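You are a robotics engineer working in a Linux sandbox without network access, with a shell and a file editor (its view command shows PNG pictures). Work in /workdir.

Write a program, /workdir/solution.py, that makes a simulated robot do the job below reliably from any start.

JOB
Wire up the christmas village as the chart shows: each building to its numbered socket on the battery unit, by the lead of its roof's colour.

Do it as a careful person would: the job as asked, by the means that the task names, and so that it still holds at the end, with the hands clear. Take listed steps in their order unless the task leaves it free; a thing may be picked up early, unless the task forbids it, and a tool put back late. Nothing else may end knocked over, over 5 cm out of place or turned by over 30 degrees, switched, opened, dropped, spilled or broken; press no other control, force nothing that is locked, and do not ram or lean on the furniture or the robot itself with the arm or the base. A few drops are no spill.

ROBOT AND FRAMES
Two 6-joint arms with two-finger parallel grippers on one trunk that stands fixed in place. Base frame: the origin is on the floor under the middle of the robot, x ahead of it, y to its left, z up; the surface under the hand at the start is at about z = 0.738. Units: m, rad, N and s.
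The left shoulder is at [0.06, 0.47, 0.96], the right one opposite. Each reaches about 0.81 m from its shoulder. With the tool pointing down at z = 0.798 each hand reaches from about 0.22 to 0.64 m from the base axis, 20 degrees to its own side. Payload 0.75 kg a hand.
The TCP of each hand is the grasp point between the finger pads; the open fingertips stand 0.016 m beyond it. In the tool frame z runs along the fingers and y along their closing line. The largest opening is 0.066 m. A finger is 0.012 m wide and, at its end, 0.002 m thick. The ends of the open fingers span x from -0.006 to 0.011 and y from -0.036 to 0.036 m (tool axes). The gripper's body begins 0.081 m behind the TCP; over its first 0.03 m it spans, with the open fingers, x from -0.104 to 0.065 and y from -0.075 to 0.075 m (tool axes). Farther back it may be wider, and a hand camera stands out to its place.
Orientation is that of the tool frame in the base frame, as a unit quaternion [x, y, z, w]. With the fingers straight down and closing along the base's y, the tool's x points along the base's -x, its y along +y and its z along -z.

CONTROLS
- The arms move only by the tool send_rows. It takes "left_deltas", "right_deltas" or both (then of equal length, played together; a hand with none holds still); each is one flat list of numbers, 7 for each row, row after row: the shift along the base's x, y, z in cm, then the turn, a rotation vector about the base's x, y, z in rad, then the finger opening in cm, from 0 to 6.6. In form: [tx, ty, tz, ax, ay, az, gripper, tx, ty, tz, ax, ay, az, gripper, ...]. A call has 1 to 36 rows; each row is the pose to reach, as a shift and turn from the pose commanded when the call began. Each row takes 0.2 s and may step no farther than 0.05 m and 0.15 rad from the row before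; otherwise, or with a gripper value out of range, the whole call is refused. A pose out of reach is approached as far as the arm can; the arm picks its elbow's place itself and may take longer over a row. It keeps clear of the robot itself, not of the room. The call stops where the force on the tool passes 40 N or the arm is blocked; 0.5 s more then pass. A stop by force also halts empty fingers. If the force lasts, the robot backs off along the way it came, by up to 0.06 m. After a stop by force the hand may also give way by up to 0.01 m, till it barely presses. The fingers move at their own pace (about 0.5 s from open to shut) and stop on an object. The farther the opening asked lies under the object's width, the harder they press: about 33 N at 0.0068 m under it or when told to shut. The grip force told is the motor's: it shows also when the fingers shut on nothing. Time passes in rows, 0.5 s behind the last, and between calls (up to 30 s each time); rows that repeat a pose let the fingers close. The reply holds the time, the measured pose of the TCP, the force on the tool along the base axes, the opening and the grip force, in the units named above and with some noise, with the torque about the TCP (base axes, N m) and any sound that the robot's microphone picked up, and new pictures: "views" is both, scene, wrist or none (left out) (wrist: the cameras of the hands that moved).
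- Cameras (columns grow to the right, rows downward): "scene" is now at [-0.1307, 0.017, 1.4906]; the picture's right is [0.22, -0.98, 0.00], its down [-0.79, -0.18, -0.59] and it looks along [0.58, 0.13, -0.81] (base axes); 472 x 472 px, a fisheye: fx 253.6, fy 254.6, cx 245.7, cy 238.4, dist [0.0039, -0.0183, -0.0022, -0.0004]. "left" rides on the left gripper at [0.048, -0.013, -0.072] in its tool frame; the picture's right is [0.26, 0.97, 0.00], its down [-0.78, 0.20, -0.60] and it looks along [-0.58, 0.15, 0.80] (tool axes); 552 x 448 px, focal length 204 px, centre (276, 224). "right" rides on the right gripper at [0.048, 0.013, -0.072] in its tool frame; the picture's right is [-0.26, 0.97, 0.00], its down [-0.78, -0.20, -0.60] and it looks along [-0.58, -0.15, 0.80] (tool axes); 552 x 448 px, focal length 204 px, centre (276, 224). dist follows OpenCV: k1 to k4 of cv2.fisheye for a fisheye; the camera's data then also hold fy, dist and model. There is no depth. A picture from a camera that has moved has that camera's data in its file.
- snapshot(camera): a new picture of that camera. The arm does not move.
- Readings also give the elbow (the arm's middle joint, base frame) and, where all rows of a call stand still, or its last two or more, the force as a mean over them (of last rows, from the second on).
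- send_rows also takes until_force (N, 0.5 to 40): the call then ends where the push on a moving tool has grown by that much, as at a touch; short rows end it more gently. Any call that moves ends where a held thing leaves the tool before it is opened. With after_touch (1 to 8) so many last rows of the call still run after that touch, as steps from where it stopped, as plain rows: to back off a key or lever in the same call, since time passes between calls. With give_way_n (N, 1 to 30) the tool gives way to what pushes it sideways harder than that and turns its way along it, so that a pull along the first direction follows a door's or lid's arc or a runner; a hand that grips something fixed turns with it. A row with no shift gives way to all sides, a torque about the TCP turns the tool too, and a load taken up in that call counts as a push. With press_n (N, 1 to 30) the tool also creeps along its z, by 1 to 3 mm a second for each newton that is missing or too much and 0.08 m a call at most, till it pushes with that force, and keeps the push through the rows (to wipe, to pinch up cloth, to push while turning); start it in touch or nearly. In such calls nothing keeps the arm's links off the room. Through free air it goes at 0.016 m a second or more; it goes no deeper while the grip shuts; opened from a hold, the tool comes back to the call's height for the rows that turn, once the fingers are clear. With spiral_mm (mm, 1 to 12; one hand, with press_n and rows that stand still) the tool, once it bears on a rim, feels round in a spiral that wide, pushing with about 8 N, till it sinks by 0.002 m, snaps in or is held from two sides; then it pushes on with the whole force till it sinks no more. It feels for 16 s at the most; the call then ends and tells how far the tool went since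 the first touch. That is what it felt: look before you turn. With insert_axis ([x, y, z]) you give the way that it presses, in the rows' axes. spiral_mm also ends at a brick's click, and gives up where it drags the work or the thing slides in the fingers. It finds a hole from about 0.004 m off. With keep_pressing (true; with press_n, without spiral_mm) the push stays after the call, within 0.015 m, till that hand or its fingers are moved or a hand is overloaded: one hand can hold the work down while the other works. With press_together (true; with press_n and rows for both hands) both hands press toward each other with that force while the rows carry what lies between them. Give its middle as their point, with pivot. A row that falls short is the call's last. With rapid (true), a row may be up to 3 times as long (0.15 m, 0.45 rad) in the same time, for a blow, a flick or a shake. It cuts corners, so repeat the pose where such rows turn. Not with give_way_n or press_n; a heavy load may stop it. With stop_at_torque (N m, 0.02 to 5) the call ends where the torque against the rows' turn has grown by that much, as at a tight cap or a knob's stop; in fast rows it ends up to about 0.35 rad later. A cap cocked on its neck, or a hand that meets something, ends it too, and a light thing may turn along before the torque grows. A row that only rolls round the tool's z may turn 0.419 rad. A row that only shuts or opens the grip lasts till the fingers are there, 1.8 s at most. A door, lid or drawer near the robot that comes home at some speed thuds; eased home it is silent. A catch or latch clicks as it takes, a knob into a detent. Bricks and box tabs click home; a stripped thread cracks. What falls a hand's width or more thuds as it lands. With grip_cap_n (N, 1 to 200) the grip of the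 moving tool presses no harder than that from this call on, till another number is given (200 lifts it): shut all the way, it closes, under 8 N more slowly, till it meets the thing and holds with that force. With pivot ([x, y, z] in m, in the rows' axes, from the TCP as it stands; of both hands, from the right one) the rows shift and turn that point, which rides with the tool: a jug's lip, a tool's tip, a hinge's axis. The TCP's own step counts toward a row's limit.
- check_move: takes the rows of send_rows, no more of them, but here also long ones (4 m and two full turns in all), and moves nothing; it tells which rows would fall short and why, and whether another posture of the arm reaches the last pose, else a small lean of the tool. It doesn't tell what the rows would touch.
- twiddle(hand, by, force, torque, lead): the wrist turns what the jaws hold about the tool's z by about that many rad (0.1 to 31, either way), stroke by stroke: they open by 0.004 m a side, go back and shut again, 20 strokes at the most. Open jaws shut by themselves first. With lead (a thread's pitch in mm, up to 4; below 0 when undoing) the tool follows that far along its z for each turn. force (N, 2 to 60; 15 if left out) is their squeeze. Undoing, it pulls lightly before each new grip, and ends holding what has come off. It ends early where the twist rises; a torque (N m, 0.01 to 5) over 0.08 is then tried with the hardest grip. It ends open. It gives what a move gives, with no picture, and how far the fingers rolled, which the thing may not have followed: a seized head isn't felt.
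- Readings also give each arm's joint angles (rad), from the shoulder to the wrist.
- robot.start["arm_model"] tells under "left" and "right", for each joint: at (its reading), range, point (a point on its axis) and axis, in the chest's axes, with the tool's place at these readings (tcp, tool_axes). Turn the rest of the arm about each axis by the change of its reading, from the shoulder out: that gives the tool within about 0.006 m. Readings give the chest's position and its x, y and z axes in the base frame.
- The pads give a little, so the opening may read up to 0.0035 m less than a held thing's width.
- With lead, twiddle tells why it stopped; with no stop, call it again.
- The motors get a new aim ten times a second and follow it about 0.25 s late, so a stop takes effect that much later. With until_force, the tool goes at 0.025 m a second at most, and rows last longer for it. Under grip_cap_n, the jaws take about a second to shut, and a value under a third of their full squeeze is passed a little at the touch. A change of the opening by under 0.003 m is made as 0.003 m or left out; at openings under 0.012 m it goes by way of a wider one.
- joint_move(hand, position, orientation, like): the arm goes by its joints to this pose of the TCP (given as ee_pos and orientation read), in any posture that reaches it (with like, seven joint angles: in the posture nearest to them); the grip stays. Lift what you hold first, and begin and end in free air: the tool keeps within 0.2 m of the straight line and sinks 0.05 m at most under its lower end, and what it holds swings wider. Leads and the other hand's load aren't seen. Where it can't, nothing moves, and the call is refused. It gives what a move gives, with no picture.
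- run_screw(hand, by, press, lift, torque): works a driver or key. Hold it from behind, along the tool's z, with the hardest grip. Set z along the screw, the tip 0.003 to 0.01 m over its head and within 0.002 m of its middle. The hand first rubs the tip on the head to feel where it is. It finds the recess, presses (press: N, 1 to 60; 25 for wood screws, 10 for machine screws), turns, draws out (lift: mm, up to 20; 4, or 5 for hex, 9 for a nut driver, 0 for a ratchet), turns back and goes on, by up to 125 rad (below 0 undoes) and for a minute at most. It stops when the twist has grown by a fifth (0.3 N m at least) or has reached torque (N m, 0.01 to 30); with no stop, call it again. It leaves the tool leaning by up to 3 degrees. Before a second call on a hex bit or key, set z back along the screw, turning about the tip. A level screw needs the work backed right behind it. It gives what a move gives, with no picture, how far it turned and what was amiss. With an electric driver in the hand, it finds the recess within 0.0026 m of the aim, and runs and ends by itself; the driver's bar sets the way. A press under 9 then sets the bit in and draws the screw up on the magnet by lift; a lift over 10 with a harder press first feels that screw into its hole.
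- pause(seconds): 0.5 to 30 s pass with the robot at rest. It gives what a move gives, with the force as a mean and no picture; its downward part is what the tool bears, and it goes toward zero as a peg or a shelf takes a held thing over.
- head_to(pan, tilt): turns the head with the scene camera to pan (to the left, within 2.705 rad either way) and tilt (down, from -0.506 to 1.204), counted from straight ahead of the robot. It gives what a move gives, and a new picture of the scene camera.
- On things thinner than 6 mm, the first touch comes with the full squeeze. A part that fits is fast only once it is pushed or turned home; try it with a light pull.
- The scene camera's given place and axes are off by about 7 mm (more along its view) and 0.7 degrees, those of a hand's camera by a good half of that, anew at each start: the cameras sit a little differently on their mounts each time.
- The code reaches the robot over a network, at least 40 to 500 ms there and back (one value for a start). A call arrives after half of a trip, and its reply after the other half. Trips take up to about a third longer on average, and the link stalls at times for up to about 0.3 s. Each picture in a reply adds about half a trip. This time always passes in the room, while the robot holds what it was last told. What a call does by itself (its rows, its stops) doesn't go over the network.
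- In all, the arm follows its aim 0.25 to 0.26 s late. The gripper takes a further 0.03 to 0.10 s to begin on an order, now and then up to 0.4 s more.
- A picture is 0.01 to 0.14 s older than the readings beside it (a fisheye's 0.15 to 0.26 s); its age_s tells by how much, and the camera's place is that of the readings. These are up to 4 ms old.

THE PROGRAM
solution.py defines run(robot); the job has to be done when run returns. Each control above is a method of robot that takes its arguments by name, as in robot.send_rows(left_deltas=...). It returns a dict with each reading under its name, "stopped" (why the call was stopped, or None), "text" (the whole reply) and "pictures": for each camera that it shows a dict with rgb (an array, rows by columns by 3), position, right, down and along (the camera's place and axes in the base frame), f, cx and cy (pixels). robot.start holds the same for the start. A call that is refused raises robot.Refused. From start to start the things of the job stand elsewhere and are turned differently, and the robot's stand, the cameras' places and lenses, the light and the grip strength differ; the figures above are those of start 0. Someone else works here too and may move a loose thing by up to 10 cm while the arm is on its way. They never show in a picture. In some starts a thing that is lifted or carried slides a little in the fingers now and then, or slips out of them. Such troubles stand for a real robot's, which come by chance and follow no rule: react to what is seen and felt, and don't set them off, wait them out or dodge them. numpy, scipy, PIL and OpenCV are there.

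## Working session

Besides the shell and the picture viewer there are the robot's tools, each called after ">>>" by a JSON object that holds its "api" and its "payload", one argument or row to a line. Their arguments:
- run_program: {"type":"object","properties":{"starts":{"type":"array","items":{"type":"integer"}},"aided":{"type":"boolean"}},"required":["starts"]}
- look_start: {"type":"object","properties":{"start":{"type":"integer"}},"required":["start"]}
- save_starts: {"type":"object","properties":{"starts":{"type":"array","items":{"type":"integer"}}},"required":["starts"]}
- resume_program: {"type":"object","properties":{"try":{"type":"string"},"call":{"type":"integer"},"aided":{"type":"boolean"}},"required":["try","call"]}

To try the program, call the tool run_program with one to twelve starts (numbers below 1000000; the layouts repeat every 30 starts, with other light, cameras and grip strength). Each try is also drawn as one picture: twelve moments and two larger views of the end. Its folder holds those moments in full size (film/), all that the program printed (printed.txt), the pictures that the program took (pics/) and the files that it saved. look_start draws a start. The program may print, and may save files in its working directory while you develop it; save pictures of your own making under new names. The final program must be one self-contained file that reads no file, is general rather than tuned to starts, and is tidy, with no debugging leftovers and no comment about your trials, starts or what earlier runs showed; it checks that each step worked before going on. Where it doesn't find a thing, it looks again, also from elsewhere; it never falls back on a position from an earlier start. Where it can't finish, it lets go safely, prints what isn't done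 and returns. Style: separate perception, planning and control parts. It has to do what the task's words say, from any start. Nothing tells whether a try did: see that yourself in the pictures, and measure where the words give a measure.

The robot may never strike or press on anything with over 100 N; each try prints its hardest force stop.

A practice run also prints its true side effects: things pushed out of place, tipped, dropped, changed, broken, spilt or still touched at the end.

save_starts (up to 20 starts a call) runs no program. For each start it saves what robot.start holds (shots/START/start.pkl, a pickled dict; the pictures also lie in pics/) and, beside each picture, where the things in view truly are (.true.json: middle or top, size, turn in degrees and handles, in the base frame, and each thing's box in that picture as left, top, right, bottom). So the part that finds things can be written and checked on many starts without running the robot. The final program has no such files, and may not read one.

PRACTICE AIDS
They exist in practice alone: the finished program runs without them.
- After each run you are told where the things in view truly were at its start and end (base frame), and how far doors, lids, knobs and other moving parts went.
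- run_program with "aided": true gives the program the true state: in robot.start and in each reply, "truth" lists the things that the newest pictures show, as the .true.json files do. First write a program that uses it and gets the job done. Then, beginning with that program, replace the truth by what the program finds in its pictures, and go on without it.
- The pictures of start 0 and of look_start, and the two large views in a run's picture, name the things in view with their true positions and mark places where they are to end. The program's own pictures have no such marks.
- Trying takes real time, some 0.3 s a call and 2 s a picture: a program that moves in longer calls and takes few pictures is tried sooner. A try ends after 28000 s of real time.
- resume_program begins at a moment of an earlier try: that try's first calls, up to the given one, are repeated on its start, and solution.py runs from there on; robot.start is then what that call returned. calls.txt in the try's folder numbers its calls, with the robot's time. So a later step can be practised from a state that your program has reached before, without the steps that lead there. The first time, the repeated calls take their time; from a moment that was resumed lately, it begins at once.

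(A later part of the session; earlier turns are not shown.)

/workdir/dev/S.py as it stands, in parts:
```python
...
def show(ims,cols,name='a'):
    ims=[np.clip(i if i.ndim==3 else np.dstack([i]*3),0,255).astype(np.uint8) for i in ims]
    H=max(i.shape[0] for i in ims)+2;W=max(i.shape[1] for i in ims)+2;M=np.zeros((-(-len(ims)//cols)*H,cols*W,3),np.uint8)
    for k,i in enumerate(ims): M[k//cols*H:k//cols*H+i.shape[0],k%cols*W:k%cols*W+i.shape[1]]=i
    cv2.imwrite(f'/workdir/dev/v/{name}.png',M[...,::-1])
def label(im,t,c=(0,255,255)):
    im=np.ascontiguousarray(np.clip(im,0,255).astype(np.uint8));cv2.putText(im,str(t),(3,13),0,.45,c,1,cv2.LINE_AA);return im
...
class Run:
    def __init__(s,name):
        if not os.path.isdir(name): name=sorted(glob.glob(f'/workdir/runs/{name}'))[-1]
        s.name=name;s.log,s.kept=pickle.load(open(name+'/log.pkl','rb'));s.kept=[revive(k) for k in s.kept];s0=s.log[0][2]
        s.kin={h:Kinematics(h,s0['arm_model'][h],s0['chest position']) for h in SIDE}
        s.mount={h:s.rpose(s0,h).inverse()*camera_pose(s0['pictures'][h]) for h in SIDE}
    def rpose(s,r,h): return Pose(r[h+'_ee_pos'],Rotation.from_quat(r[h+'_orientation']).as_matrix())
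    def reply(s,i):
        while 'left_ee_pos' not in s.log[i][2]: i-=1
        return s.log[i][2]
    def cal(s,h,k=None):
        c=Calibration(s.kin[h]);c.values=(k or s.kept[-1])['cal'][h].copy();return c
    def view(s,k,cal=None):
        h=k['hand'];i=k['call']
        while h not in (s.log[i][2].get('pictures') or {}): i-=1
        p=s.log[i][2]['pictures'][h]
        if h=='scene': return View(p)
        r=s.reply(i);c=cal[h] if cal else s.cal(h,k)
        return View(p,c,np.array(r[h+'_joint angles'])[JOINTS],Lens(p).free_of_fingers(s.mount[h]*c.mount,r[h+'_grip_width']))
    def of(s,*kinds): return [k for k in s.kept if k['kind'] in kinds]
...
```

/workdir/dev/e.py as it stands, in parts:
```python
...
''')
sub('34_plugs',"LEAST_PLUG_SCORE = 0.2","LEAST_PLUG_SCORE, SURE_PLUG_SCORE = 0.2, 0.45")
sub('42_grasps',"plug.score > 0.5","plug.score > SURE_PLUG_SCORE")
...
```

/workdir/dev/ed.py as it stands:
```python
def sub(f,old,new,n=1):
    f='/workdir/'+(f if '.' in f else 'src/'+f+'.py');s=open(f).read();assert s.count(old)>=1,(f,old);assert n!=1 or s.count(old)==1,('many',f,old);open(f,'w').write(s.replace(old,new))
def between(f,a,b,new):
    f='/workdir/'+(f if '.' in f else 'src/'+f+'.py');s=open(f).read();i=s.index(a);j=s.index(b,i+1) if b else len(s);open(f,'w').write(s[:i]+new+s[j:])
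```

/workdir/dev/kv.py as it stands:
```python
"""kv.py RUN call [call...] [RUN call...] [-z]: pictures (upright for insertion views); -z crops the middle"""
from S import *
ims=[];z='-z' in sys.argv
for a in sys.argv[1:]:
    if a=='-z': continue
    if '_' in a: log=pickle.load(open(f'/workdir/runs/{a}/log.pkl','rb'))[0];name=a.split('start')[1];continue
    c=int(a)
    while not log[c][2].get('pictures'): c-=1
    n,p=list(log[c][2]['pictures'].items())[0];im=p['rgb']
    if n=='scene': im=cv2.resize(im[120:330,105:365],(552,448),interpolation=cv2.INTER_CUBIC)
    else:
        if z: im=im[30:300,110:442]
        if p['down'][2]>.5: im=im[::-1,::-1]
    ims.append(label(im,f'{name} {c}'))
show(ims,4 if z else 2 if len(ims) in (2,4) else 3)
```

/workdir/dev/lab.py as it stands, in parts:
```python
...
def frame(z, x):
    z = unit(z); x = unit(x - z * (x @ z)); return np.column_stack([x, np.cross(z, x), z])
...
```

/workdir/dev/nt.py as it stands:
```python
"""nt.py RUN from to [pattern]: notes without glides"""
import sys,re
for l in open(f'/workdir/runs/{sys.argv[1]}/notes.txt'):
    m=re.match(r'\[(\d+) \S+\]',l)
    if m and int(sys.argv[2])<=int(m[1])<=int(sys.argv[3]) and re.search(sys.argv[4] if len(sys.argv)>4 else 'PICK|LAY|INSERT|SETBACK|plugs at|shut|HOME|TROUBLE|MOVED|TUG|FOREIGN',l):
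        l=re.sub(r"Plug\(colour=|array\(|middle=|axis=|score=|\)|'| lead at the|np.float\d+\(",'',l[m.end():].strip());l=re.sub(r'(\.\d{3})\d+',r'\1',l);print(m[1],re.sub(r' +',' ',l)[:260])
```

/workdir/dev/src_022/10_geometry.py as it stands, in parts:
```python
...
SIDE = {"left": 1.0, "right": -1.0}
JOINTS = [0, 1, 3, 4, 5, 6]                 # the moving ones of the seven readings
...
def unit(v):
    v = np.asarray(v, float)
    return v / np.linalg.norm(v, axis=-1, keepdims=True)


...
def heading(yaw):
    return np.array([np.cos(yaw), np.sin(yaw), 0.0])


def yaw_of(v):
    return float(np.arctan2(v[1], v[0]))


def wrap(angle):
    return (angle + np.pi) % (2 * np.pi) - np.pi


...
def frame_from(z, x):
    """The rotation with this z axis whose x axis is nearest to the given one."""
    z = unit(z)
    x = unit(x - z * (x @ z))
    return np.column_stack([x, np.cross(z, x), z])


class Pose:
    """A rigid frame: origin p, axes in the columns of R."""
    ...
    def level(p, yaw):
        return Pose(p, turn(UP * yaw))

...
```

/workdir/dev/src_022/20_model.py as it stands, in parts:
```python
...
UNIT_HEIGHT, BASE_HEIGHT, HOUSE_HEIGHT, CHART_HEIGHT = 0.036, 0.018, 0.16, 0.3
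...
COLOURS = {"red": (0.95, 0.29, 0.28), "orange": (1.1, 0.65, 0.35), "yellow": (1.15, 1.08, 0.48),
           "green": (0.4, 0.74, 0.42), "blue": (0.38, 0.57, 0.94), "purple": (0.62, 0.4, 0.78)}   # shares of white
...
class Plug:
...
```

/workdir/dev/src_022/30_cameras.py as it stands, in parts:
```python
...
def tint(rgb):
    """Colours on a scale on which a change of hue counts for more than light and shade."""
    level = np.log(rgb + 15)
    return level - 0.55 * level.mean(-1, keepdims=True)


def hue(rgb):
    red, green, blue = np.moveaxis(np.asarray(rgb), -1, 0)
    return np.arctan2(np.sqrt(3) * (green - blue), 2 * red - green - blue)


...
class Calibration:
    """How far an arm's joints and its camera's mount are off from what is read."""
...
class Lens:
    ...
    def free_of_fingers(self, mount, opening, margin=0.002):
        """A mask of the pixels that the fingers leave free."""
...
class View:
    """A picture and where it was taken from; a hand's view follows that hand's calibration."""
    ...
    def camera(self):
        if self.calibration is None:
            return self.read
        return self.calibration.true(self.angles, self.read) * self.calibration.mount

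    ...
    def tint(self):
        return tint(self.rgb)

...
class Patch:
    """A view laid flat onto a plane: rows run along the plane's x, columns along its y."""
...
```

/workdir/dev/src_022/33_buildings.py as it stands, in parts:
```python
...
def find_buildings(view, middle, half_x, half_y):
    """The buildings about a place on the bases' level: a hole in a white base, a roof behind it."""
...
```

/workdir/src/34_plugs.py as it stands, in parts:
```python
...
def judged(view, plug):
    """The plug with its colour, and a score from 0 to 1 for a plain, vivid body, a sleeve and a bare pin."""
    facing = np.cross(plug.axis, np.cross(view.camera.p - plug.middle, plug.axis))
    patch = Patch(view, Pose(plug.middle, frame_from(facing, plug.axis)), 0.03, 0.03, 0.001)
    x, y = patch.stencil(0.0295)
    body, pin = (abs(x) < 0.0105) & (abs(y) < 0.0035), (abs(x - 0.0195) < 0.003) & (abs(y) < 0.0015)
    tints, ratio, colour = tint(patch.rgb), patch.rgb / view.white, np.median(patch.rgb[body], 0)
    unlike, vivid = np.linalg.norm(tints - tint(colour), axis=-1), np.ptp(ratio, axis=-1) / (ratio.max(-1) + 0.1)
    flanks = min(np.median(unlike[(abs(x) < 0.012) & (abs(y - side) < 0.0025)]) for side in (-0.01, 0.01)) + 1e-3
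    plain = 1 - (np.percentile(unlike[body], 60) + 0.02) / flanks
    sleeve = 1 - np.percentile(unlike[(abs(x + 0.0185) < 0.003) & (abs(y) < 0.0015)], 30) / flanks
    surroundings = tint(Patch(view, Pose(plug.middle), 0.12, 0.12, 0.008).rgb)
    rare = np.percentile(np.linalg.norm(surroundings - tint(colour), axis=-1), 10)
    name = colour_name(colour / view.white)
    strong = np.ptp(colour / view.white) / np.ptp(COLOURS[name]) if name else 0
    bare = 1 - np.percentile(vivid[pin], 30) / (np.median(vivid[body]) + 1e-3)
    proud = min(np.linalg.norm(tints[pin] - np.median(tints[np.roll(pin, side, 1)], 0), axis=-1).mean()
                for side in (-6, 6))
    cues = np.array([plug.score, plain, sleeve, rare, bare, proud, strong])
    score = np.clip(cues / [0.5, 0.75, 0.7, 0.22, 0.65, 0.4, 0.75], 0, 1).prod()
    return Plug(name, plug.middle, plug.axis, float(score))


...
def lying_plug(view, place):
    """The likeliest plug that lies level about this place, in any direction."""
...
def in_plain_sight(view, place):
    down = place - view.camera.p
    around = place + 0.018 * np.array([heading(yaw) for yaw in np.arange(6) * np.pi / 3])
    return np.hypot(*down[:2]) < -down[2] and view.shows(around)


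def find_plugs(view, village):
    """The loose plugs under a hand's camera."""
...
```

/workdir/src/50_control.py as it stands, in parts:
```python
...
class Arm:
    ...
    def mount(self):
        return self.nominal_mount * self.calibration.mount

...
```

View /workdir/dev/v/a.png

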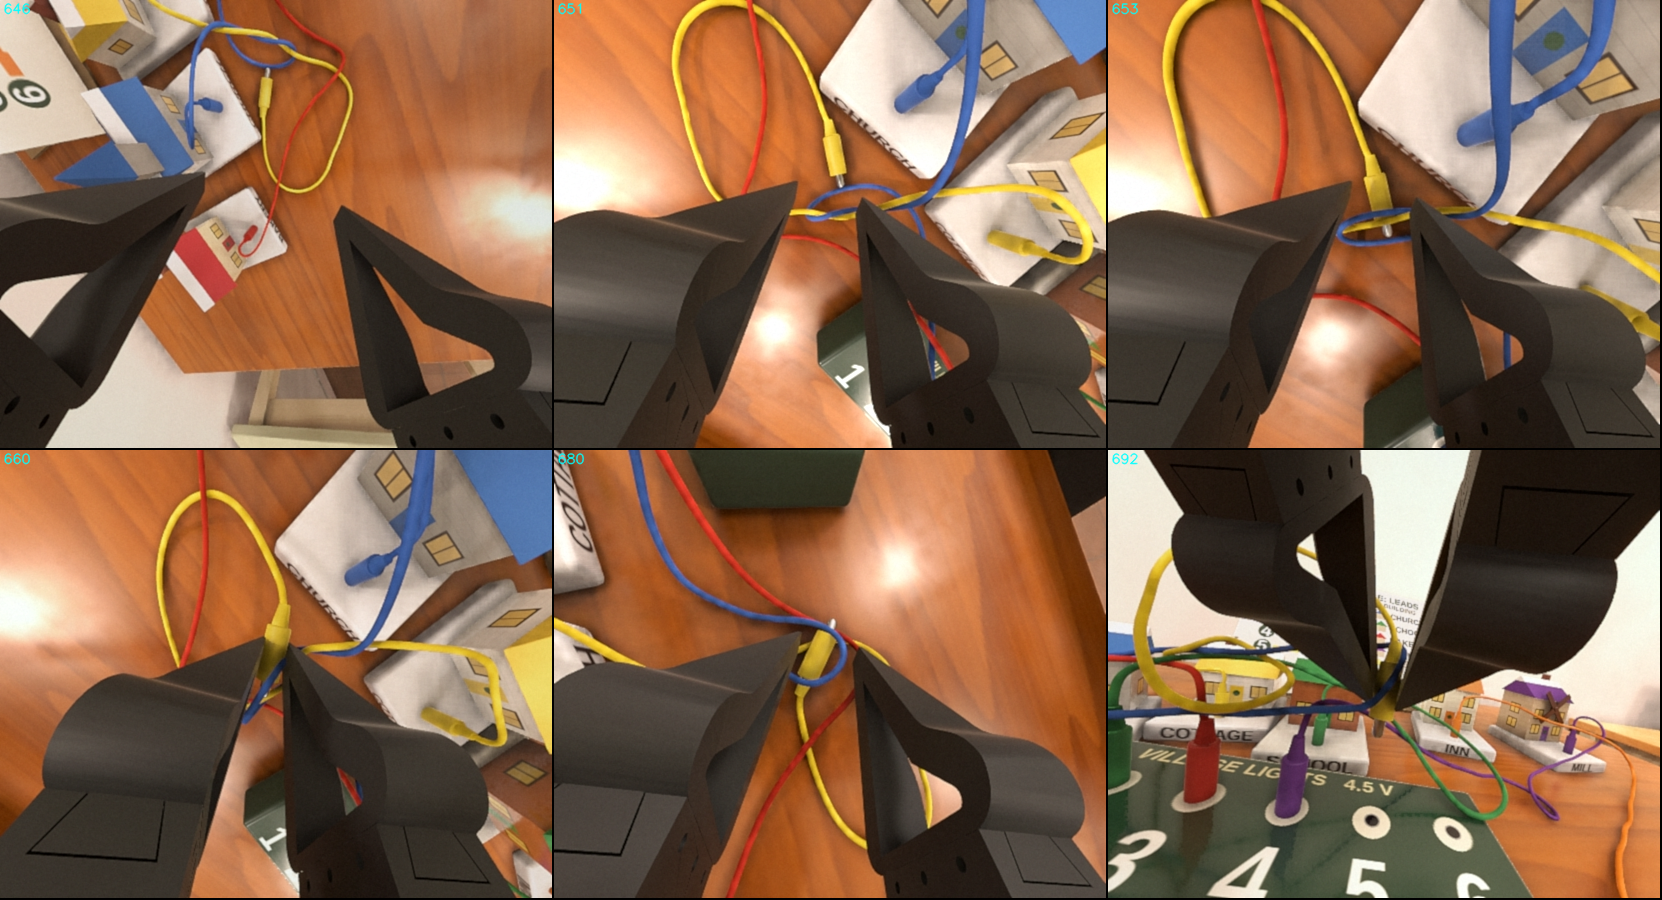

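```bash
cd /workdir/dev && mv nt.py note.py && rm -f __pycache__/nt.* && python3 kv.py -z 024_start36 473 475 024_start45 470 472 508 024_start37 318 752 024_start38 207 261 391 447 776 024_start42 777 024_start43 805 960 024_start44 847
```

```text
(no output)
```

View /workdir/dev/v/a.png

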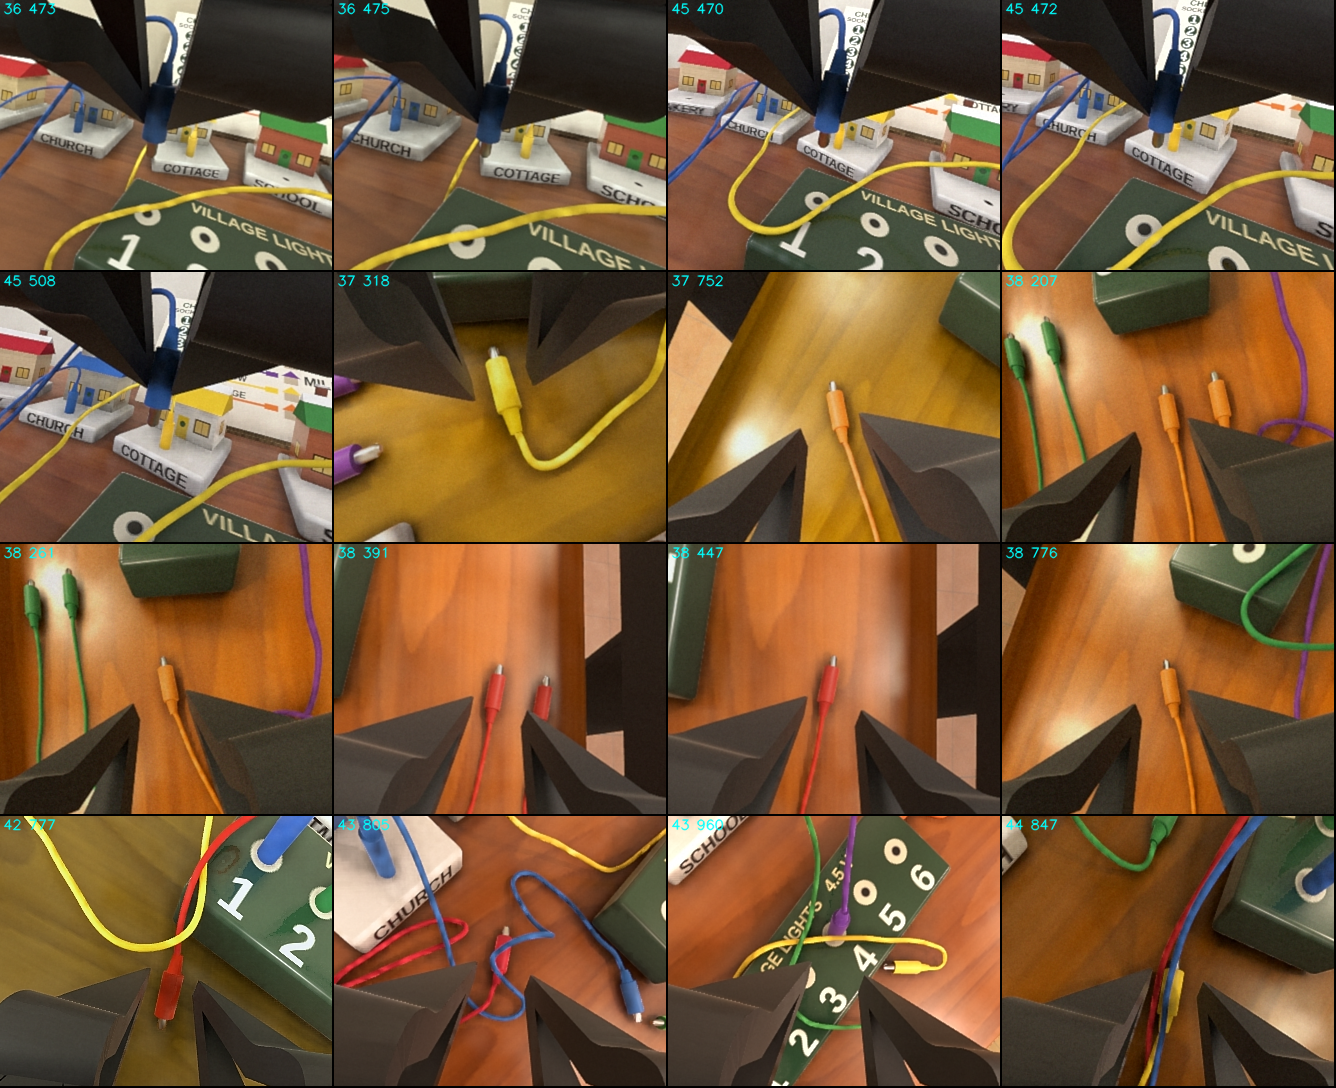

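```bash
cd /workdir/dev && cat plugtest.py | head -40; cat > mkset.py <<'E'
"""mkset.py NNN...: views with the current truth, one file per try in dev/set/"""
from S import *
os.makedirs('set',exist_ok=True)
for n in sys.argv[1:]:
  for d in sorted(glob.glob(f'/workdir/runs/{n}_*')):
    R=Run(d);out=[];before=[]
    for k in R.of('leads','pick','hole','seated','entered','home','held','near','houses'):
        i=k['call'];h=k['hand']
        while h not in (R.log[i][2].get('pictures') or {}): i-=1
        r=R.reply(i);ang=np.array(r[h+'_joint angles'])[JOINTS]
        if k['kind']=='leads':
            if sum(np.abs(ang-b).max()<.03 for b in before)>=1: continue
            before.append(ang)
        out.append(dict(k,pic=R.log[i][2]['pictures'][h],angles=ang,grip=r[h+'_grip_width'],truth=R.log[i][2].get('truth') or [],mount=R.mount[h],kin=R.kin[h],run=d.split('/')[-1],read=R.rpose(r,h)))
    W={}
    for h in SIDE:
        w=[s.white for k in R.of('houses') if k['hand']==h for v in [R.view(k,{h:R.cal(h)})] for s in find_buildings(v,np.r_[R.kept[-1]['village'].unit.p[0]+.15,v.camera.p[1],R.kept[-1]['village'].table+BASE_HEIGHT],.15,.3) if np.linalg.norm(s.frame.p-v.camera.p)<.45];W[h]=np.median(w,0)
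    for o in out: o['white']=W[o['hand']]
    pickle.dump(out,open('set/'+d.split('/')[-1]+'.pkl','wb'));print(d[-11:],len(out),end='; ')
E
cat >> S.py <<'E'
def views(kinds,pat='*'):
    for f in sorted(glob.glob(f'/workdir/dev/set/{pat}.pkl')):
        for e in pickle.load(open(f,'rb')):
            if e['kind'] in kinds:
                c=Calibration(e['kin']);c.values=e['cal'][e['hand']];c.white=e['white']
                e['view']=View(e['pic'],c,e['angles'],Lens(e['pic']).free_of_fingers(e['mount']*c.mount,e['grip']));e['id']=f"{e['run'][1:3]}/{e['run'][9:]} {e['call']}";yield e
E
python3 mkset.py 022 024; python3 - <<'E'
import sys;sys.path.insert(0,'.')
from S import *
for e in views(['pick'],'024_start38'):
    print(e['plug'],[t for t in e['truth'] if t['name']==e['plug'].colour+' plug']);break
E
```

```text
import sys;sys.path.insert(0,'/workdir/dev')
from S import *
R=[];t0=time.time();miss=0
for n,e in enumerate(db('leads')):
    v=e['view'];v.white=e['white'];v.tint=tint(v.rgb);c=v.camera;z=e['table']+.006;d=e['lay'];t=e['table']
    rad=1.0*(c.p[2]-z);p=Patch(v,Pose(np.r_[c.p[:2],z]),rad,rad,.0015)
    B=[Block(Pose.level(q,y),(.02,.3),(-.07,.07),t+.16) for q,y in d['holes'].values()]
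    TP=[(col,q,y) for col,P in d['plugs'].items() for q,y in P];hit=set()
    for b in find_blobs(p,v.white):
        if np.linalg.norm(b[:2]-c.p[:2])>rad or any(k.covers(b) for k in B) or not Patch(v,Pose(b),.022,.022,.011).seen.all(): continue
        pl=lying_plug(v,b);
        k=min(range(len(TP)),key=lambda k:np.linalg.norm(TP[k][1][:2]-pl.middle[:2]));col,q,y=TP[k];dist=np.linalg.norm(q[:2]-pl.middle[:2])
        im=Patch(v,Pose.level(pl.middle,yaw_of(pl.axis)),.035,.018,.0006).rgb[::-1,::-1]
        if any(r['n']==n and r['k']==k and r['true'] and r['score']>pl.score for r in R) and dist<.018: continue
        if dist<.018: R=[r for r in R if not (r['n']==n and r['k']==k and r['true'])]
        if dist<(.018 if e["s"]!=14 else .026): hit.add(k)
        R.append(dict(s=e['s'],n=n,k=k,true=dist<(.018 if e["s"]!=14 else .026),col=col,dy=np.degrees(wrap(yaw_of(pl.axis)-y)),score=pl.score,im=im,name=pl.colour))
    for k,(col,q,y) in enumerate(TP):
        if k not in hit and np.linalg.norm(q[:2]-c.p[:2])<rad-.02 and Patch(v,Pose(q),.035,.035,.011).seen.all(): print('miss',e['s'],n,col)
print(time.time()-t0,n,len(R),sum(r['true'] for r in R))
pickle.dump(R,open('/tmp/R.pkl','wb'))
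T=[r for r in R if r['true']];F=[r for r in R if not r['true']]
print('true',np.percentile([r['score'] for r in T],[0,1,5,25,50]),'false',np.percentile([r['score'] for r in F],[50,75,95,99,100]))
print('dy',np.percentile([abs(r['dy']) for r in T],[50,90,95,99,100]),'wrong colour',[(r['s'],r['col'],r['name']) for r in T if r['col']!=r['name']])
T.sort(key=lambda r:r['score']-(abs(r['dy'])>12)-(r['col']!=r['name']));F.sort(key=lambda r:-r['score'])
show([label(r['im'],'%.2f'%r['score']) for r in T[:48]+F[:48]],24)
022_start30 231; 022_start31 181; 022_start33 158; 022_start35 185; 024_start36 176; 024_start37 214; 024_start38 195; 024_start39 168; 024_start40 193; 024_start41 169; 024_start42 193; 024_start43 346; 024_start44 203; 024_start45 198; Plug(colour='purple', middle=array([ 0.45, -0.23,  0.75]), axis=array([-0.31,  0.95, -0.  ]), score=0.0) [{'name': 'purple plug', 'centre': [0.445, -0.229, 0.751], 'size': [0.012, 0.012, 0.046], 'yaw': 18.0, 'tilt': 90, 'foot_top_z': [0.744, 0.757]}, {'name': 'purple plug', 'centre': [0.481, -0.217, 0.751], 'size': [0.012, 0.012, 0.046], 'yaw': 18.0, 'tilt': 90, 'foot_top_z': [0.744, 0.757]}]
```

```bash
cd /workdir/dev && python3 - <<'E'
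from ed import *
sub('34_plugs',"    return Plug(name, plug.middle, plug.axis, float(score))","    out = Plug(name, plug.middle, plug.axis, float(score)); out.cues = cues\n    return out")
E
cat > plugset.py <<'E'
from S import *
from multiprocessing import Pool
cv2.setNumThreads(1)
def lab(e,pl):
    T=[t for t in e['truth'] if 'plug' in t['name']]
    t=min(T,key=lambda t:np.linalg.norm((t['centre']-pl.middle)[:2]),default=None)
    if t is None or np.linalg.norm((t['centre']-pl.middle)[:2])>.016 or t['tilt']<45: return False,None,0,0
    return True,t['name'].split()[0],np.degrees(wrap(yaw_of(pl.axis)-np.radians(t['yaw']+90))),t['tilt']
def one(run):
    out=[];miss=[]
    for e in views(['leads','pick'],run):
        v,vil=e['view'],e['village']
        if e['kind']=='leads':
            globals()['LEAST_PLUG_SCORE']=-1;F=find_plugs(v,vil)
            for t in e['truth']:
                c=np.array(t.get('centre',[0,0,0]))
                if 'plug' in t['name'] and t['tilt']>45 and all(in_plain_sight(v,c+.012*heading(a)) for a in range(6)) and not any(np.linalg.norm((p.middle-c)[:2])<.016 for p in F): miss.append((e['id'],t['name'],t['tilt']))
        else: F=[lying_plug(v,e['plug'].middle)]
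        for pl in F:
            true,col,dy,tilt=lab(e,pl)
            out.append(dict(id=e['id'],kind=e['kind'],true=true,col=col,dy=dy,tilt=tilt,name=pl.colour,score=pl.score,cues=pl.cues,im=Patch(v,Pose.level(pl.middle,yaw_of(pl.axis)),.035,.018,.0006).rgb[::-1,::-1].astype(np.uint8)))
    return out,miss
if __name__=='__main__':
    with Pool(2) as p: O=p.map(one,[os.path.basename(f)[:-4] for f in sorted(glob.glob('set/*.pkl'))],1)
    R=sum((o[0] for o in O),[]);pickle.dump(R,open('/tmp/R.pkl','wb'));print('missed',sum((o[1] for o in O),[]))
E
cat > plugshow.py <<'E'
from S import *
R=pickle.load(open('/tmp/R.pkl','rb'))
good=lambda r:r['true'] and abs(r['dy'])<15 and r['col']==r['name']
T=[r for r in R if good(r)];F=[r for r in R if not good(r)]
print(len(T),len(F),'true',np.percentile([r['score'] for r in T],[0,1,5,10,25,50]),'false',np.percentile([r['score'] for r in F],[50,75,95,99,100]),'bad fits',sum(r['true'] for r in F))
T.sort(key=lambda r:r['score']);F.sort(key=lambda r:-r['score'])
for n,S_ in (('true low',T[:60]),('true',T),('false high',F[:100])): print(n);print(np.percentile([r['cues'] for r in S_],[5,25,50,75,95],0))
show([label(r['im'],'%.2f'%r['score']) for r in T[:50]+F[:50]+[r for r in F if r['true']][:25]],25)
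E
time python3 plugset.py; python3 plugshow.py
```

```text
missed [('22/30 268', 'yellow plug', 90), ('22/30 1025', 'yellow plug', 90), ('22/30 1033', 'yellow plug', 90), ('22/30 1141', 'yellow plug', 90), ('22/30 1158', 'yellow plug', 90), ('22/33 508', 'yellow plug', 90), ('24/37 152', 'orange plug', 90), ('24/37 226', 'blue plug', 90), ('24/37 326', 'orange plug', 90), ('24/37 370', 'orange plug', 90), ('24/37 767', 'yellow plug', 90), ('24/37 801', 'yellow plug', 90), ('24/37 801', 'orange plug', 90), ('24/37 807', 'yellow plug', 90), ('24/37 824', 'yellow plug', 90), ('24/37 830', 'yellow plug', 90), ('24/37 833', 'orange plug', 90), ('24/37 854', 'yellow plug', 90), ('24/37 899', 'yellow plug', 90), ('24/38 269', 'orange plug', 90), ('24/38 387', 'red plug', 90), ('24/38 458', 'red plug', 90), ('24/38 601', 'orange plug', 90), ('24/40 419', 'yellow plug', 90), ('24/41 596', 'yellow plug', 90), ('24/42 439', 'red plug', 62), ('24/42 501', 'yellow plug', 90), ('24/42 504', 'red plug', 62), ('24/42 507', 'red plug', 62), ('24/43 490', 'red plug', 89), ('24/43 789', 'red plug', 90), ('24/43 795', 'red plug', 90), ('24/43 1206', 'red plug', 90), ('24/43 1218', 'red plug', 90), ('24/43 1221', 'red plug', 90), ('24/43 1230', 'yellow plug', 90), ('24/43 1236', 'red plug', 90), ('24/43 1296', 'red plug', 90), ('24/43 1305', 'red plug', 90), ('24/43 1528', 'red plug', 90), ('24/43 1573', 'red plug', 90), ('24/43 1576', 'red plug', 90), ('24/44 521', 'yellow plug', 90), ('24/44 649', 'green plug', 90), ('24/44 835', 'yellow plug', 90), ('24/45 289', 'orange plug', 90)]
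1058 319 true [0.   0.19 0.47 0.66 0.86 1.  ] false [0.45 0.94 1.   1.   1.  ] bad fits 131
true low
[[ 0.28 -0.16  0.26  0.16  0.29  0.19  0.66]
 [ 0.36  0.33  0.49  0.2   0.71  0.37  0.85]
 [ 0.46  0.46  0.74  0.27  0.92  0.66  1.  ]
 [ 0.5   0.68  0.83  0.44  0.95  0.87  1.13]
 [ 0.56  0.82  0.89  0.59  0.98  1.1   1.26]]
true
[[0.41 0.6  0.58 0.25 0.74 0.36 0.72]
 [0.5  0.77 0.79 0.41 0.87 0.58 0.88]
 [0.55 0.85 0.87 0.53 0.92 0.7  0.98]
 [0.6  0.9  0.92 0.63 0.95 0.85 1.09]
 [0.67 0.94 0.96 0.83 0.97 1.07 1.27]]
false high
[[0.46 0.71 0.67 0.24 0.8  0.39 0.81]
 [0.51 0.81 0.82 0.39 0.87 0.57 0.95]
 [0.55 0.87 0.9  0.5  0.92 0.72 1.  ]
 [0.6  0.91 0.94 0.6  0.94 0.87 1.09]
 [0.66 0.94 0.96 0.75 0.96 1.   1.2 ]]
real	4m29.181s
user	8m34.637s
sys	0m2.023s
```

View /workdir/dev/v/a.png

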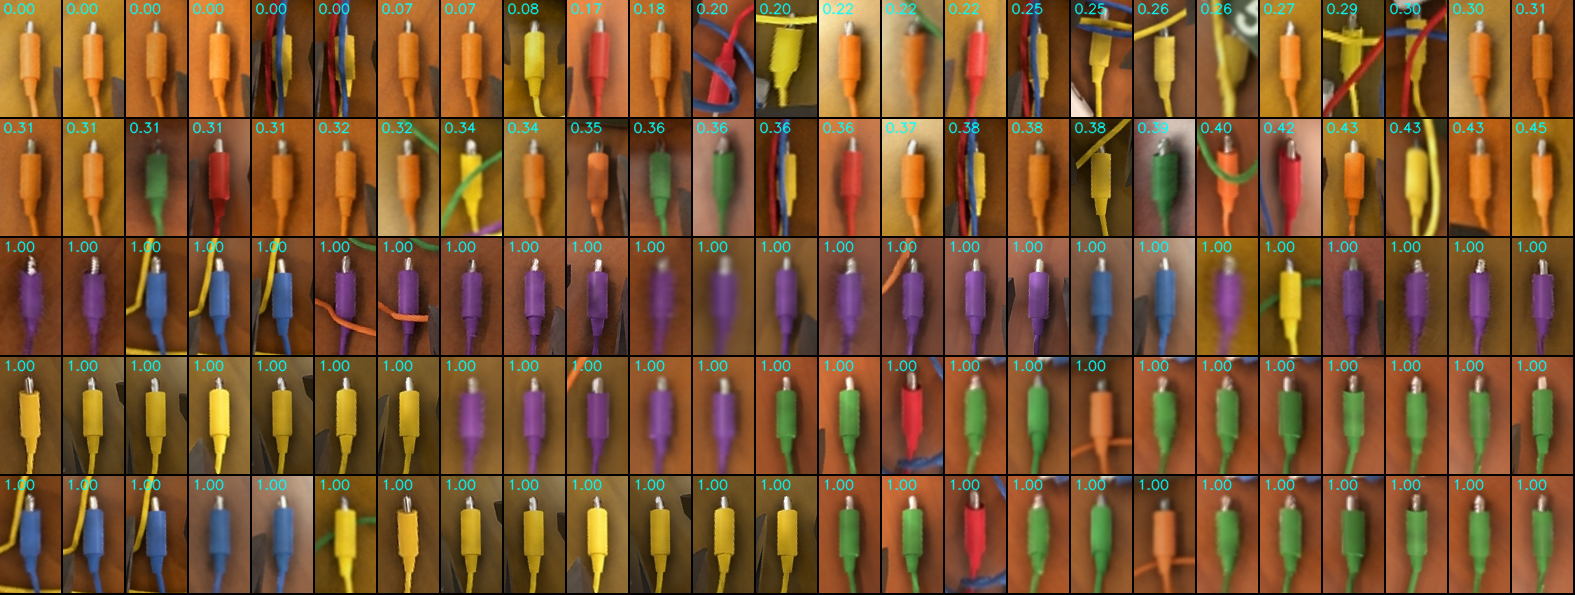

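```bash
cd /workdir/dev && cat > plugset.py <<'E'
from S import *
import S
from multiprocessing import Pool
cv2.setNumThreads(1)
def one(run):
    out=[];miss=[];j0=S.judged;got=[]
    def spy(v,p):
        r=j0(v,p);got.append((p,r));return r
    S.judged=spy
    for e in views(['leads','pick'],run):
        v,vil=e['view'],e['village'];got.clear();T=[t for t in e['truth'] if 'plug' in t['name']]
        if e['kind']=='leads':
            find_plugs(v,vil)
            for t in T:
                c=np.array(t['centre'])
                if t['tilt']>45 and all(in_plain_sight(v,c+.012*heading(a)) for a in range(6)) and not any(np.linalg.norm((p.middle-c)[:2])<.016 for p,_ in got): miss.append((e['id'],t['name'][:-5],t['tilt']))
        else: lying_plug(v,e['plug'].middle)
        for p,pl in got:
            t=min(T,key=lambda t:np.linalg.norm((t['centre']-pl.middle)[:2]),default=None);d=1 if t is None else np.linalg.norm((t['centre']-pl.middle)[:2])
            facing=np.cross(p.axis,np.cross(v.camera.p-p.middle,p.axis))
            out.append(dict(id=e['id'],kind=e['kind'],d=d,t=t,name=pl.colour,score=pl.score,fit=p.score,cues=getattr(pl,'cues',None),middle=p.middle,axis=p.axis,white=v.white,
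              rgb=Patch(v,Pose(p.middle,frame_from(facing,p.axis)),.04,.03,.001).rgb.astype(np.float16),around=Patch(v,Pose(p.middle),.12,.12,.008).rgb.astype(np.uint8)))
    S.judged=j0
    return out,miss
if __name__=='__main__':
    with Pool(2) as p: O=p.map(one,[os.path.basename(f)[:-4] for f in sorted(glob.glob('set/*.pkl'))],1)
    R=sum((o[0] for o in O),[]);pickle.dump(R,open('/tmp/R.pkl','wb'));print(len(R),'missed',sum((o[1] for o in O),[]))
E
cat > pluglab.py <<'E'
from S import *
R=pickle.load(open('/tmp/R.pkl','rb'));G={}
for r in R: G.setdefault(r['id'],[]).append(r)
soft=lambda r:np.clip(r['cues']/[0.5,0.75,0.7,0.22,0.65,0.4,0.75],[0,.6,.3,.3,.05,.05,.05],1).prod()*r['fit']
for g in G.values():
    for r in g: r['lab']='false'
    for r in sorted(g,key=soft,reverse=True):
        if r['lab']=='false' and (r['score']>.7 or (r['d']<.014 and r['t']['tilt']>45 and r['t']['name'][:-5]==r['name'])):
            for o in g:
                d=np.linalg.norm(o['middle']-r['middle'])
                if d<.02 and o['lab']=='false': o['lab']='same' if d<.003 and o['axis']@r['axis']>.98 else 'misfit'
            r['lab']='true'
def tile(r,t): return label(cv2.resize(r['rgb'].astype(np.float32)[::-1,12:-12],None,fx=1.6,fy=1.6),t)
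def report(f,n=50):
    for r in R: r['s']=f(r)
    T=sorted([r for r in R if r['lab']=='true'],key=lambda r:r['s']);F=sorted([r for r in R if r['lab']=='false'],key=lambda r:-r['s'])
    F=[r for i,r in enumerate(F[:600]) if not any(o['id']==r['id'] and np.linalg.norm(o['middle']-r['middle'])<.011 for o in F[:i])]
    M=[o for r in T for o in G[r['id']] if o['lab']=='misfit' and o['s']>r['s'] and np.linalg.norm(o['middle']-r['middle'])<.02]
    print(len(T),'true; below / false above:',[(t,sum(r['s']<t for r in T),sum(r['s']>t for r in F)) for t in (.1,.2,.3,.4,.5,.6,.7)],'misfit wins',len(M))
    show([tile(r,'%.2f'%r['s']) for r in T[:n]+F[:n+25]+M[:25]],25);return T,F
if __name__=='__main__':
    T,F=report(lambda r:np.clip(r['cues']/[0.5,0.75,0.7,0.22,0.65,0.4,0.75],[0,1,0,0,0,0,0],1).prod())
E
time python3 plugset.py; python3 pluglab.py | sed 's/np.int64//g'
```

```text
Still running in the background as job /tmp/bash_jobs.1000/9d128a43ddcd (pid 7046).
```

View /workdir/dev/v/a.png

```text
The path /workdir/dev/v/a.png does not exist. Please provide a valid path.
```

```bash
ps aux --sort=-%cpu | head -5 | cut -c1-150; free -m; cat /tmp/bash_jobs.1000/9d128a43ddcd/std*
```

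```text
USER       PID %CPU %MEM    VSZ   RSS TTY      STAT START   TIME COMMAND
root         1  0.4  0.3  66608 14032 ?        S<Ll 00:08   1:54 /process_api --firecracker-init --addr 0.0.0.0:2024 --max-ws-buffer-size 32768 --bloc
               total        used        free      shared  buff/cache   available
Mem:            3984        2289        1779          13          79        1695
Swap:              0           0           0
```

```bash
kill -- -$(cat /tmp/bash_jobs.1000/9d128a43ddcd/pid); cd /workdir/dev && python3 - <<'E'
from ed import *
sub('dev/plugset.py',"        for p,pl in got:\n","        for p,pl in got:\n            if p.score<.17 or pl.cues[6]<.3: continue\n")
sub('dev/plugset.py',"np.float16","np.uint8")
E
time timeout 560 python3 plugset.py; python3 pluglab.py | sed 's/np.int64//g'
```

```text
31002 missed [('22/30 268', 'yellow', 90), ('22/30 1033', 'yellow', 90), ('22/30 1158', 'yellow', 90), ('24/37 370', 'orange', 90), ('24/37 854', 'yellow', 90), ('24/44 649', 'green', 90), ('24/45 289', 'orange', 90)]
1274 true; below / false above: [(0.1, (37), (461)), (0.2, (53), (324)), (0.3, (68), (155)), (0.4, (93), (66)), (0.5, (116), (27)), (0.6, (150), (8)), (0.7, (180), (0))] misfit wins 33
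real	5m3.401s
user	9m28.159s
sys	0m3.599s
```

View /workdir/dev/v/a.png

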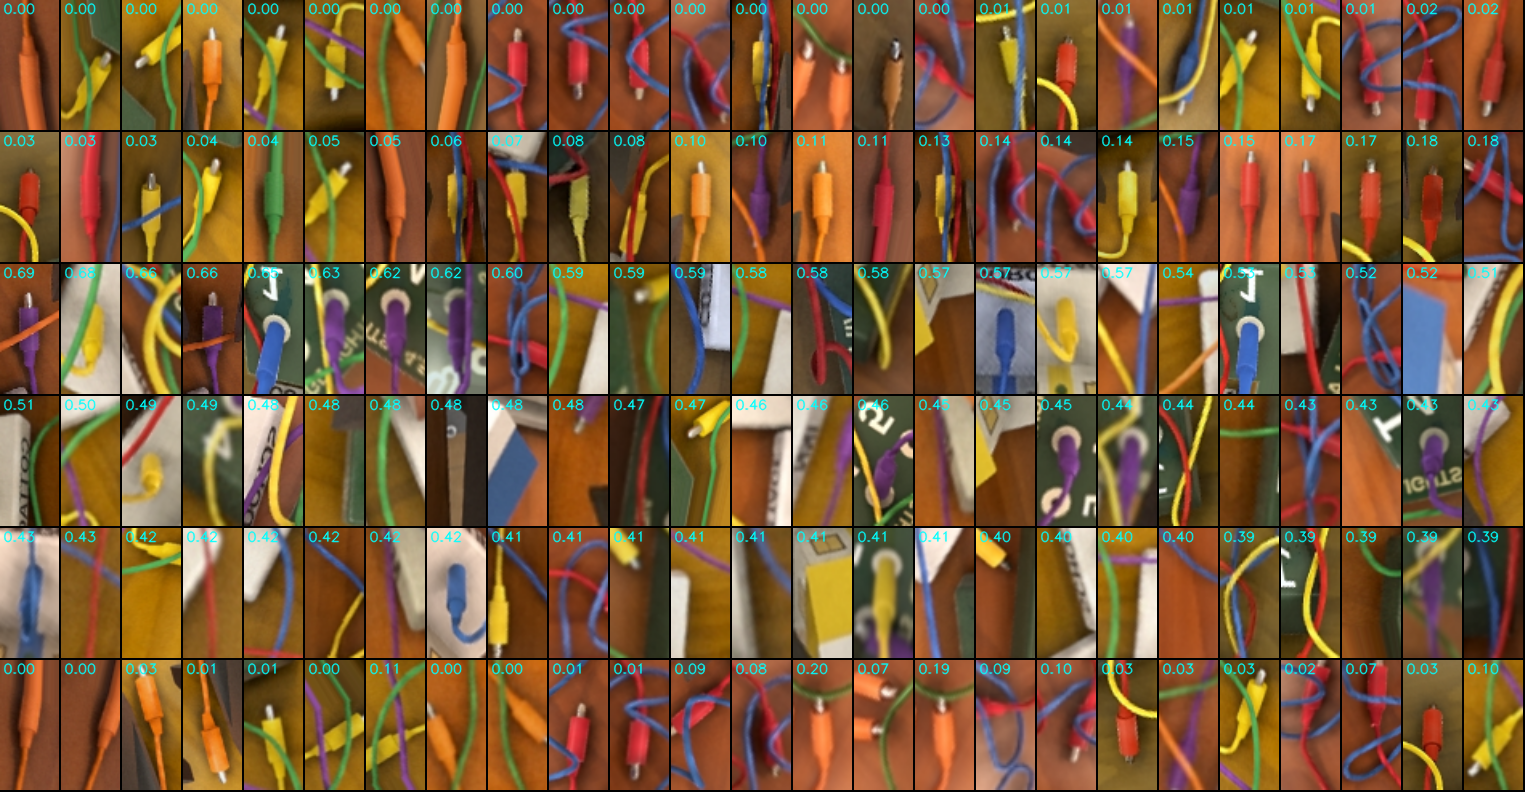

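```bash
cd /workdir/dev && cat > plugfit.py <<'E'
from pluglab import *
from scipy.optimize import minimize
x,y=np.mgrid[-40:41,-30:31]*.001
body,pin=(abs(x)<.0105)&(abs(y)<.0035),(abs(x-.0195)<.003)&(abs(y)<.0015)
def feats(r):
    rgb=r['rgb'].astype(np.float32);tints,ratio,colour=tint(rgb),rgb/r['white'],np.median(rgb[body],0)
    unlike,vivid=np.linalg.norm(tints-tint(colour),axis=-1),np.ptp(ratio,axis=-1)/(ratio.max(-1)+.1)
    fl=[np.median(unlike[(abs(x)<.012)&(abs(y-s)<.0025)]) for s in (-.01,.01)]
    c=r['cues'];name=r['name'];hd=abs(wrap(hue(ratio)-hue(colour/r['white'])))
    return dict(fit=c[0],plain=c[1],sleeve=c[2],rare=c[3],bare=c[4],proud=c[5],strong=c[6],plainabs=-np.percentile(unlike[body],60),plain80=-np.percentile(unlike[body],80),flank=min(fl),
      sleeveabs=-np.percentile(unlike[(abs(x+.0185)<.003)&(abs(y)<.0015)],30),hue=-abs(wrap(hue(colour/r['white'])-hue(COLOURS[name]))),huespread=-np.percentile(hd[body],70),
      bright=(colour/r['white']).sum()/sum(COLOURS[name]),shine=np.percentile(ratio[pin].min(-1),85),rough=np.std(np.log(rgb[pin].mean(-1)+15)),
      neck=min(np.median(unlike[(abs(x+.02)<.003)&(abs(y-s)<.0011)]) for s in (-.006,.006)),rare3=np.percentile(np.linalg.norm(tint(r['around'].astype(np.float32))-tint(colour),axis=-1),4),
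      lift=np.log(colour.mean()+15)-np.log(np.median(r['around'].mean(-1))+15),
      pinend=np.linalg.norm(np.median(tints[pin],0)-np.median(tints[np.roll(pin,9,0)],0)))
noplain=lambda r:np.clip(r['cues']/[0.5,0.75,0.7,0.22,0.65,0.4,0.75],[0,1,0,0,0,0,0],1).prod()
for r in R:
    if r['lab']=='true' and noplain(r)<.075: r['lab']='unsure'
    if r['lab']=='false' and ((r['d']<.03 and r['t']['name'][:-5]==r['name']) or (r['id'].startswith('24/43') and r['name']=='purple') or r['score']>.55): r['lab']='unsure'
    r['F']=feats(r)
names=list(R[0]['F']);D=[r for r in R if r['lab'] in('true','false') or (r['lab']=='misfit' and any(o['lab']=='true' and np.linalg.norm(o['middle']-r['middle'])<.02 and o['axis']@r['axis']<.9 for o in G[r['id']]))]
X=np.array([[r['F'][n] for n in names] for r in D]);Y=np.array([r['lab']=='true' for r in D]);mu,sd=X[Y].mean(0),X[Y].std(0);Z=(X-mu)/sd
def fit(idx):
    z=Z[:,idx];n=len(idx)
    def L(p):
        a=z*p[:n]+p[n:];lp=-np.logaddexp(0,-a).sum(1);P=np.exp(lp);g=np.where(Y,-P/(P+.003),P/(1.003-P))[:,None]/(1+np.exp(np.clip(a,-30,30)))
        return -np.log(P[Y]+.003).sum()-np.log(1.003-P[~Y]).sum()+.5*(p[:n]**2).sum(),np.r_[(g*z).sum(0)+p[:n],g.sum(0)]
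    o=minimize(L,np.r_[np.ones(n),np.full(n,3.)],jac=True,method='L-BFGS-B');return o.fun,o.x
idx=[]
for _ in range(9):
    f,p,i=min((*fit(idx+[i]),i) for i in range(len(names)) if i not in idx);idx.append(i);print(names[i],round(f),end='; ')
    if len(idx)==7: keep=(list(idx),p)
idx,p=keep;n=len(idx);w=sd[idx]/p[:n];mid=mu[idx]-p[n:]*w;print();print({names[i]:(round(float(m),3),round(float(s),3)) for i,m,s in zip(idx,mid,w)})
report(lambda r:r['score'])
report(lambda r:np.prod(1/(1+np.exp(np.clip((mid-[r['F'][names[i]] for i in idx])/w,-30,30)))),25)
E
time python3 plugfit.py | sed 's/np.int64//g'
```

```text
fit 1093; bare 536; strong 358; flank 241; bright 221; proud 207; sleeveabs 191; sleeve 188; hue 185; 
{'fit': (0.324, 0.026), 'bare': (0.371, 0.073), 'strong': (0.57, 0.043), 'flank': (0.219, 0.047), 'bright': (0.497, 0.042), 'proud': (0.148, 0.056), 'sleeveabs': (-0.555, 0.048)}
1240 true; below / false above: [(0.1, 19, 341), (0.2, 36, 113), (0.3, 54, 43), (0.4, 89, 18), (0.5, 116, 3), (0.6, 154, 0), (0.7, 197, 0)] misfit wins 17
1240 true; below / false above: [(0.1, (19), (77)), (0.2, (28), (45)), (0.3, (34), (23)), (0.4, (43), (13)), (0.5, (53), (5)), (0.6, (68), (5)), (0.7, (89), (1))] misfit wins 15
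real	1m30.739s
user	2m9.624s
sys	0m0.457s
```

View /workdir/dev/v/a.png

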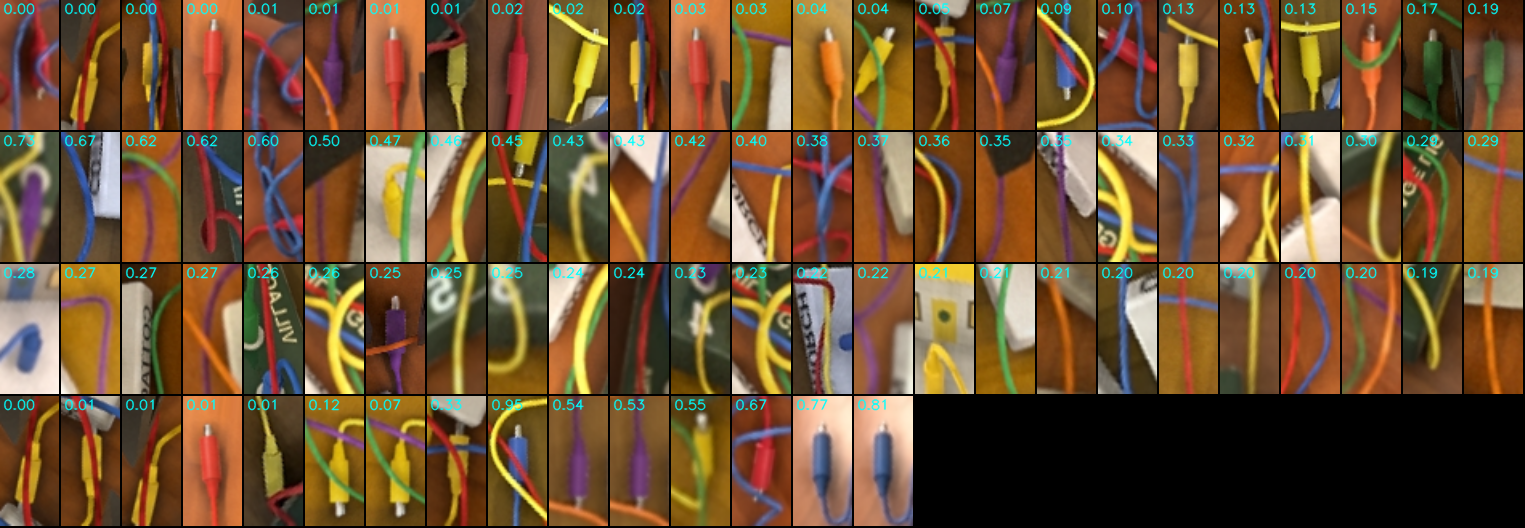

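```bash
cd /workdir/dev && python3 - <<'E'
from ed import *
between('dev/plugfit.py','def fit(idx)',None,'''Wt=np.where(Y&(X[:,names.index('flank')]<.4)&(X[:,names.index('plain80')]>-.3),6.,np.where(Y,1.5,1))
pickle.dump((names,X,Y,Wt),open('/tmp/X.pkl','wb'))
def fit(idx):
    z=Z[:,idx];n=len(idx)
    def L(p):
        a=z*p[:n]+p[n:];lp=-np.logaddexp(0,-a).sum(1);P=np.exp(lp);g=(Wt*np.where(Y,-P/(P+.003),P/(1.003-P)))[:,None]/(1+np.exp(np.clip(a,-30,30)))
        return -(Wt*np.log(np.where(Y,P+.003,1.003-P))).sum()+1.5*(p[:n]**2).sum(),np.r_[(g*z).sum(0)+3*p[:n],g.sum(0)]
    o=minimize(L,np.r_[np.ones(n),np.full(n,3.)],jac=True,method='L-BFGS-B');return o.fun,o.x
idx=[]
for _ in range(10):
    f,p,i=min((*fit(idx+[i]),i) for i in range(len(names)) if i not in idx);idx.append(i);print(names[i],round(f),end='; ')
    if len(idx)==8: keep=(list(idx),p)
idx,p=keep;n=len(idx);w=sd[idx]/p[:n];mid=mu[idx]-p[n:]*w;print();print({names[i]:(round(float(m),3),round(float(s),3)) for i,m,s in zip(idx,mid,w)})
report(lambda r:np.prod(1/(1+np.exp(np.clip((mid-[r['F'][names[i]] for i in idx])/w,-30,30)))),25)
''')
sub('dev/plugfit.py',"      pinend=","""      full=np.percentile(np.minimum(*[(unlike[29:52,30+s*9]-unlike[29:52,30+s*4])/(unlike[29:52,30+s*9]+unlike[29:52,30+s*4]+.1) for s in (1,-1)]),75),
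      fullabs=-np.percentile(unlike[29:52,26:35].max(1),25),fullhue=-np.percentile(hd[29:52,26:35].max(1),25),
      pinend=""")
E
time python3 plugfit.py | sed 's/np.int64//g'
```

```text
fit 1879; bare 942; strong 643; flank 504; bright 469; sleeveabs 456; rare 456; plainabs 456; rough 456; huespread 456; 
{'fit': (0.304, 0.034), 'bare': (0.384, 0.071), 'strong': (0.594, 0.048), 'flank': (0.171, 0.049), 'bright': (0.503, 0.048), 'sleeveabs': (-0.575, 0.053), 'rare': (-34821.773, 1540.204), 'plainabs': (-6124.146, 271.31)}
1240 true; below / false above: [(0.1, (14), (178)), (0.2, (26), (93)), (0.3, (29), (48)), (0.4, (37), (22)), (0.5, (46), (15)), (0.6, (57), (9)), (0.7, (79), (2))] misfit wins 21
real	1m44.148s
user	2m38.082s
sys	0m0.440s
```

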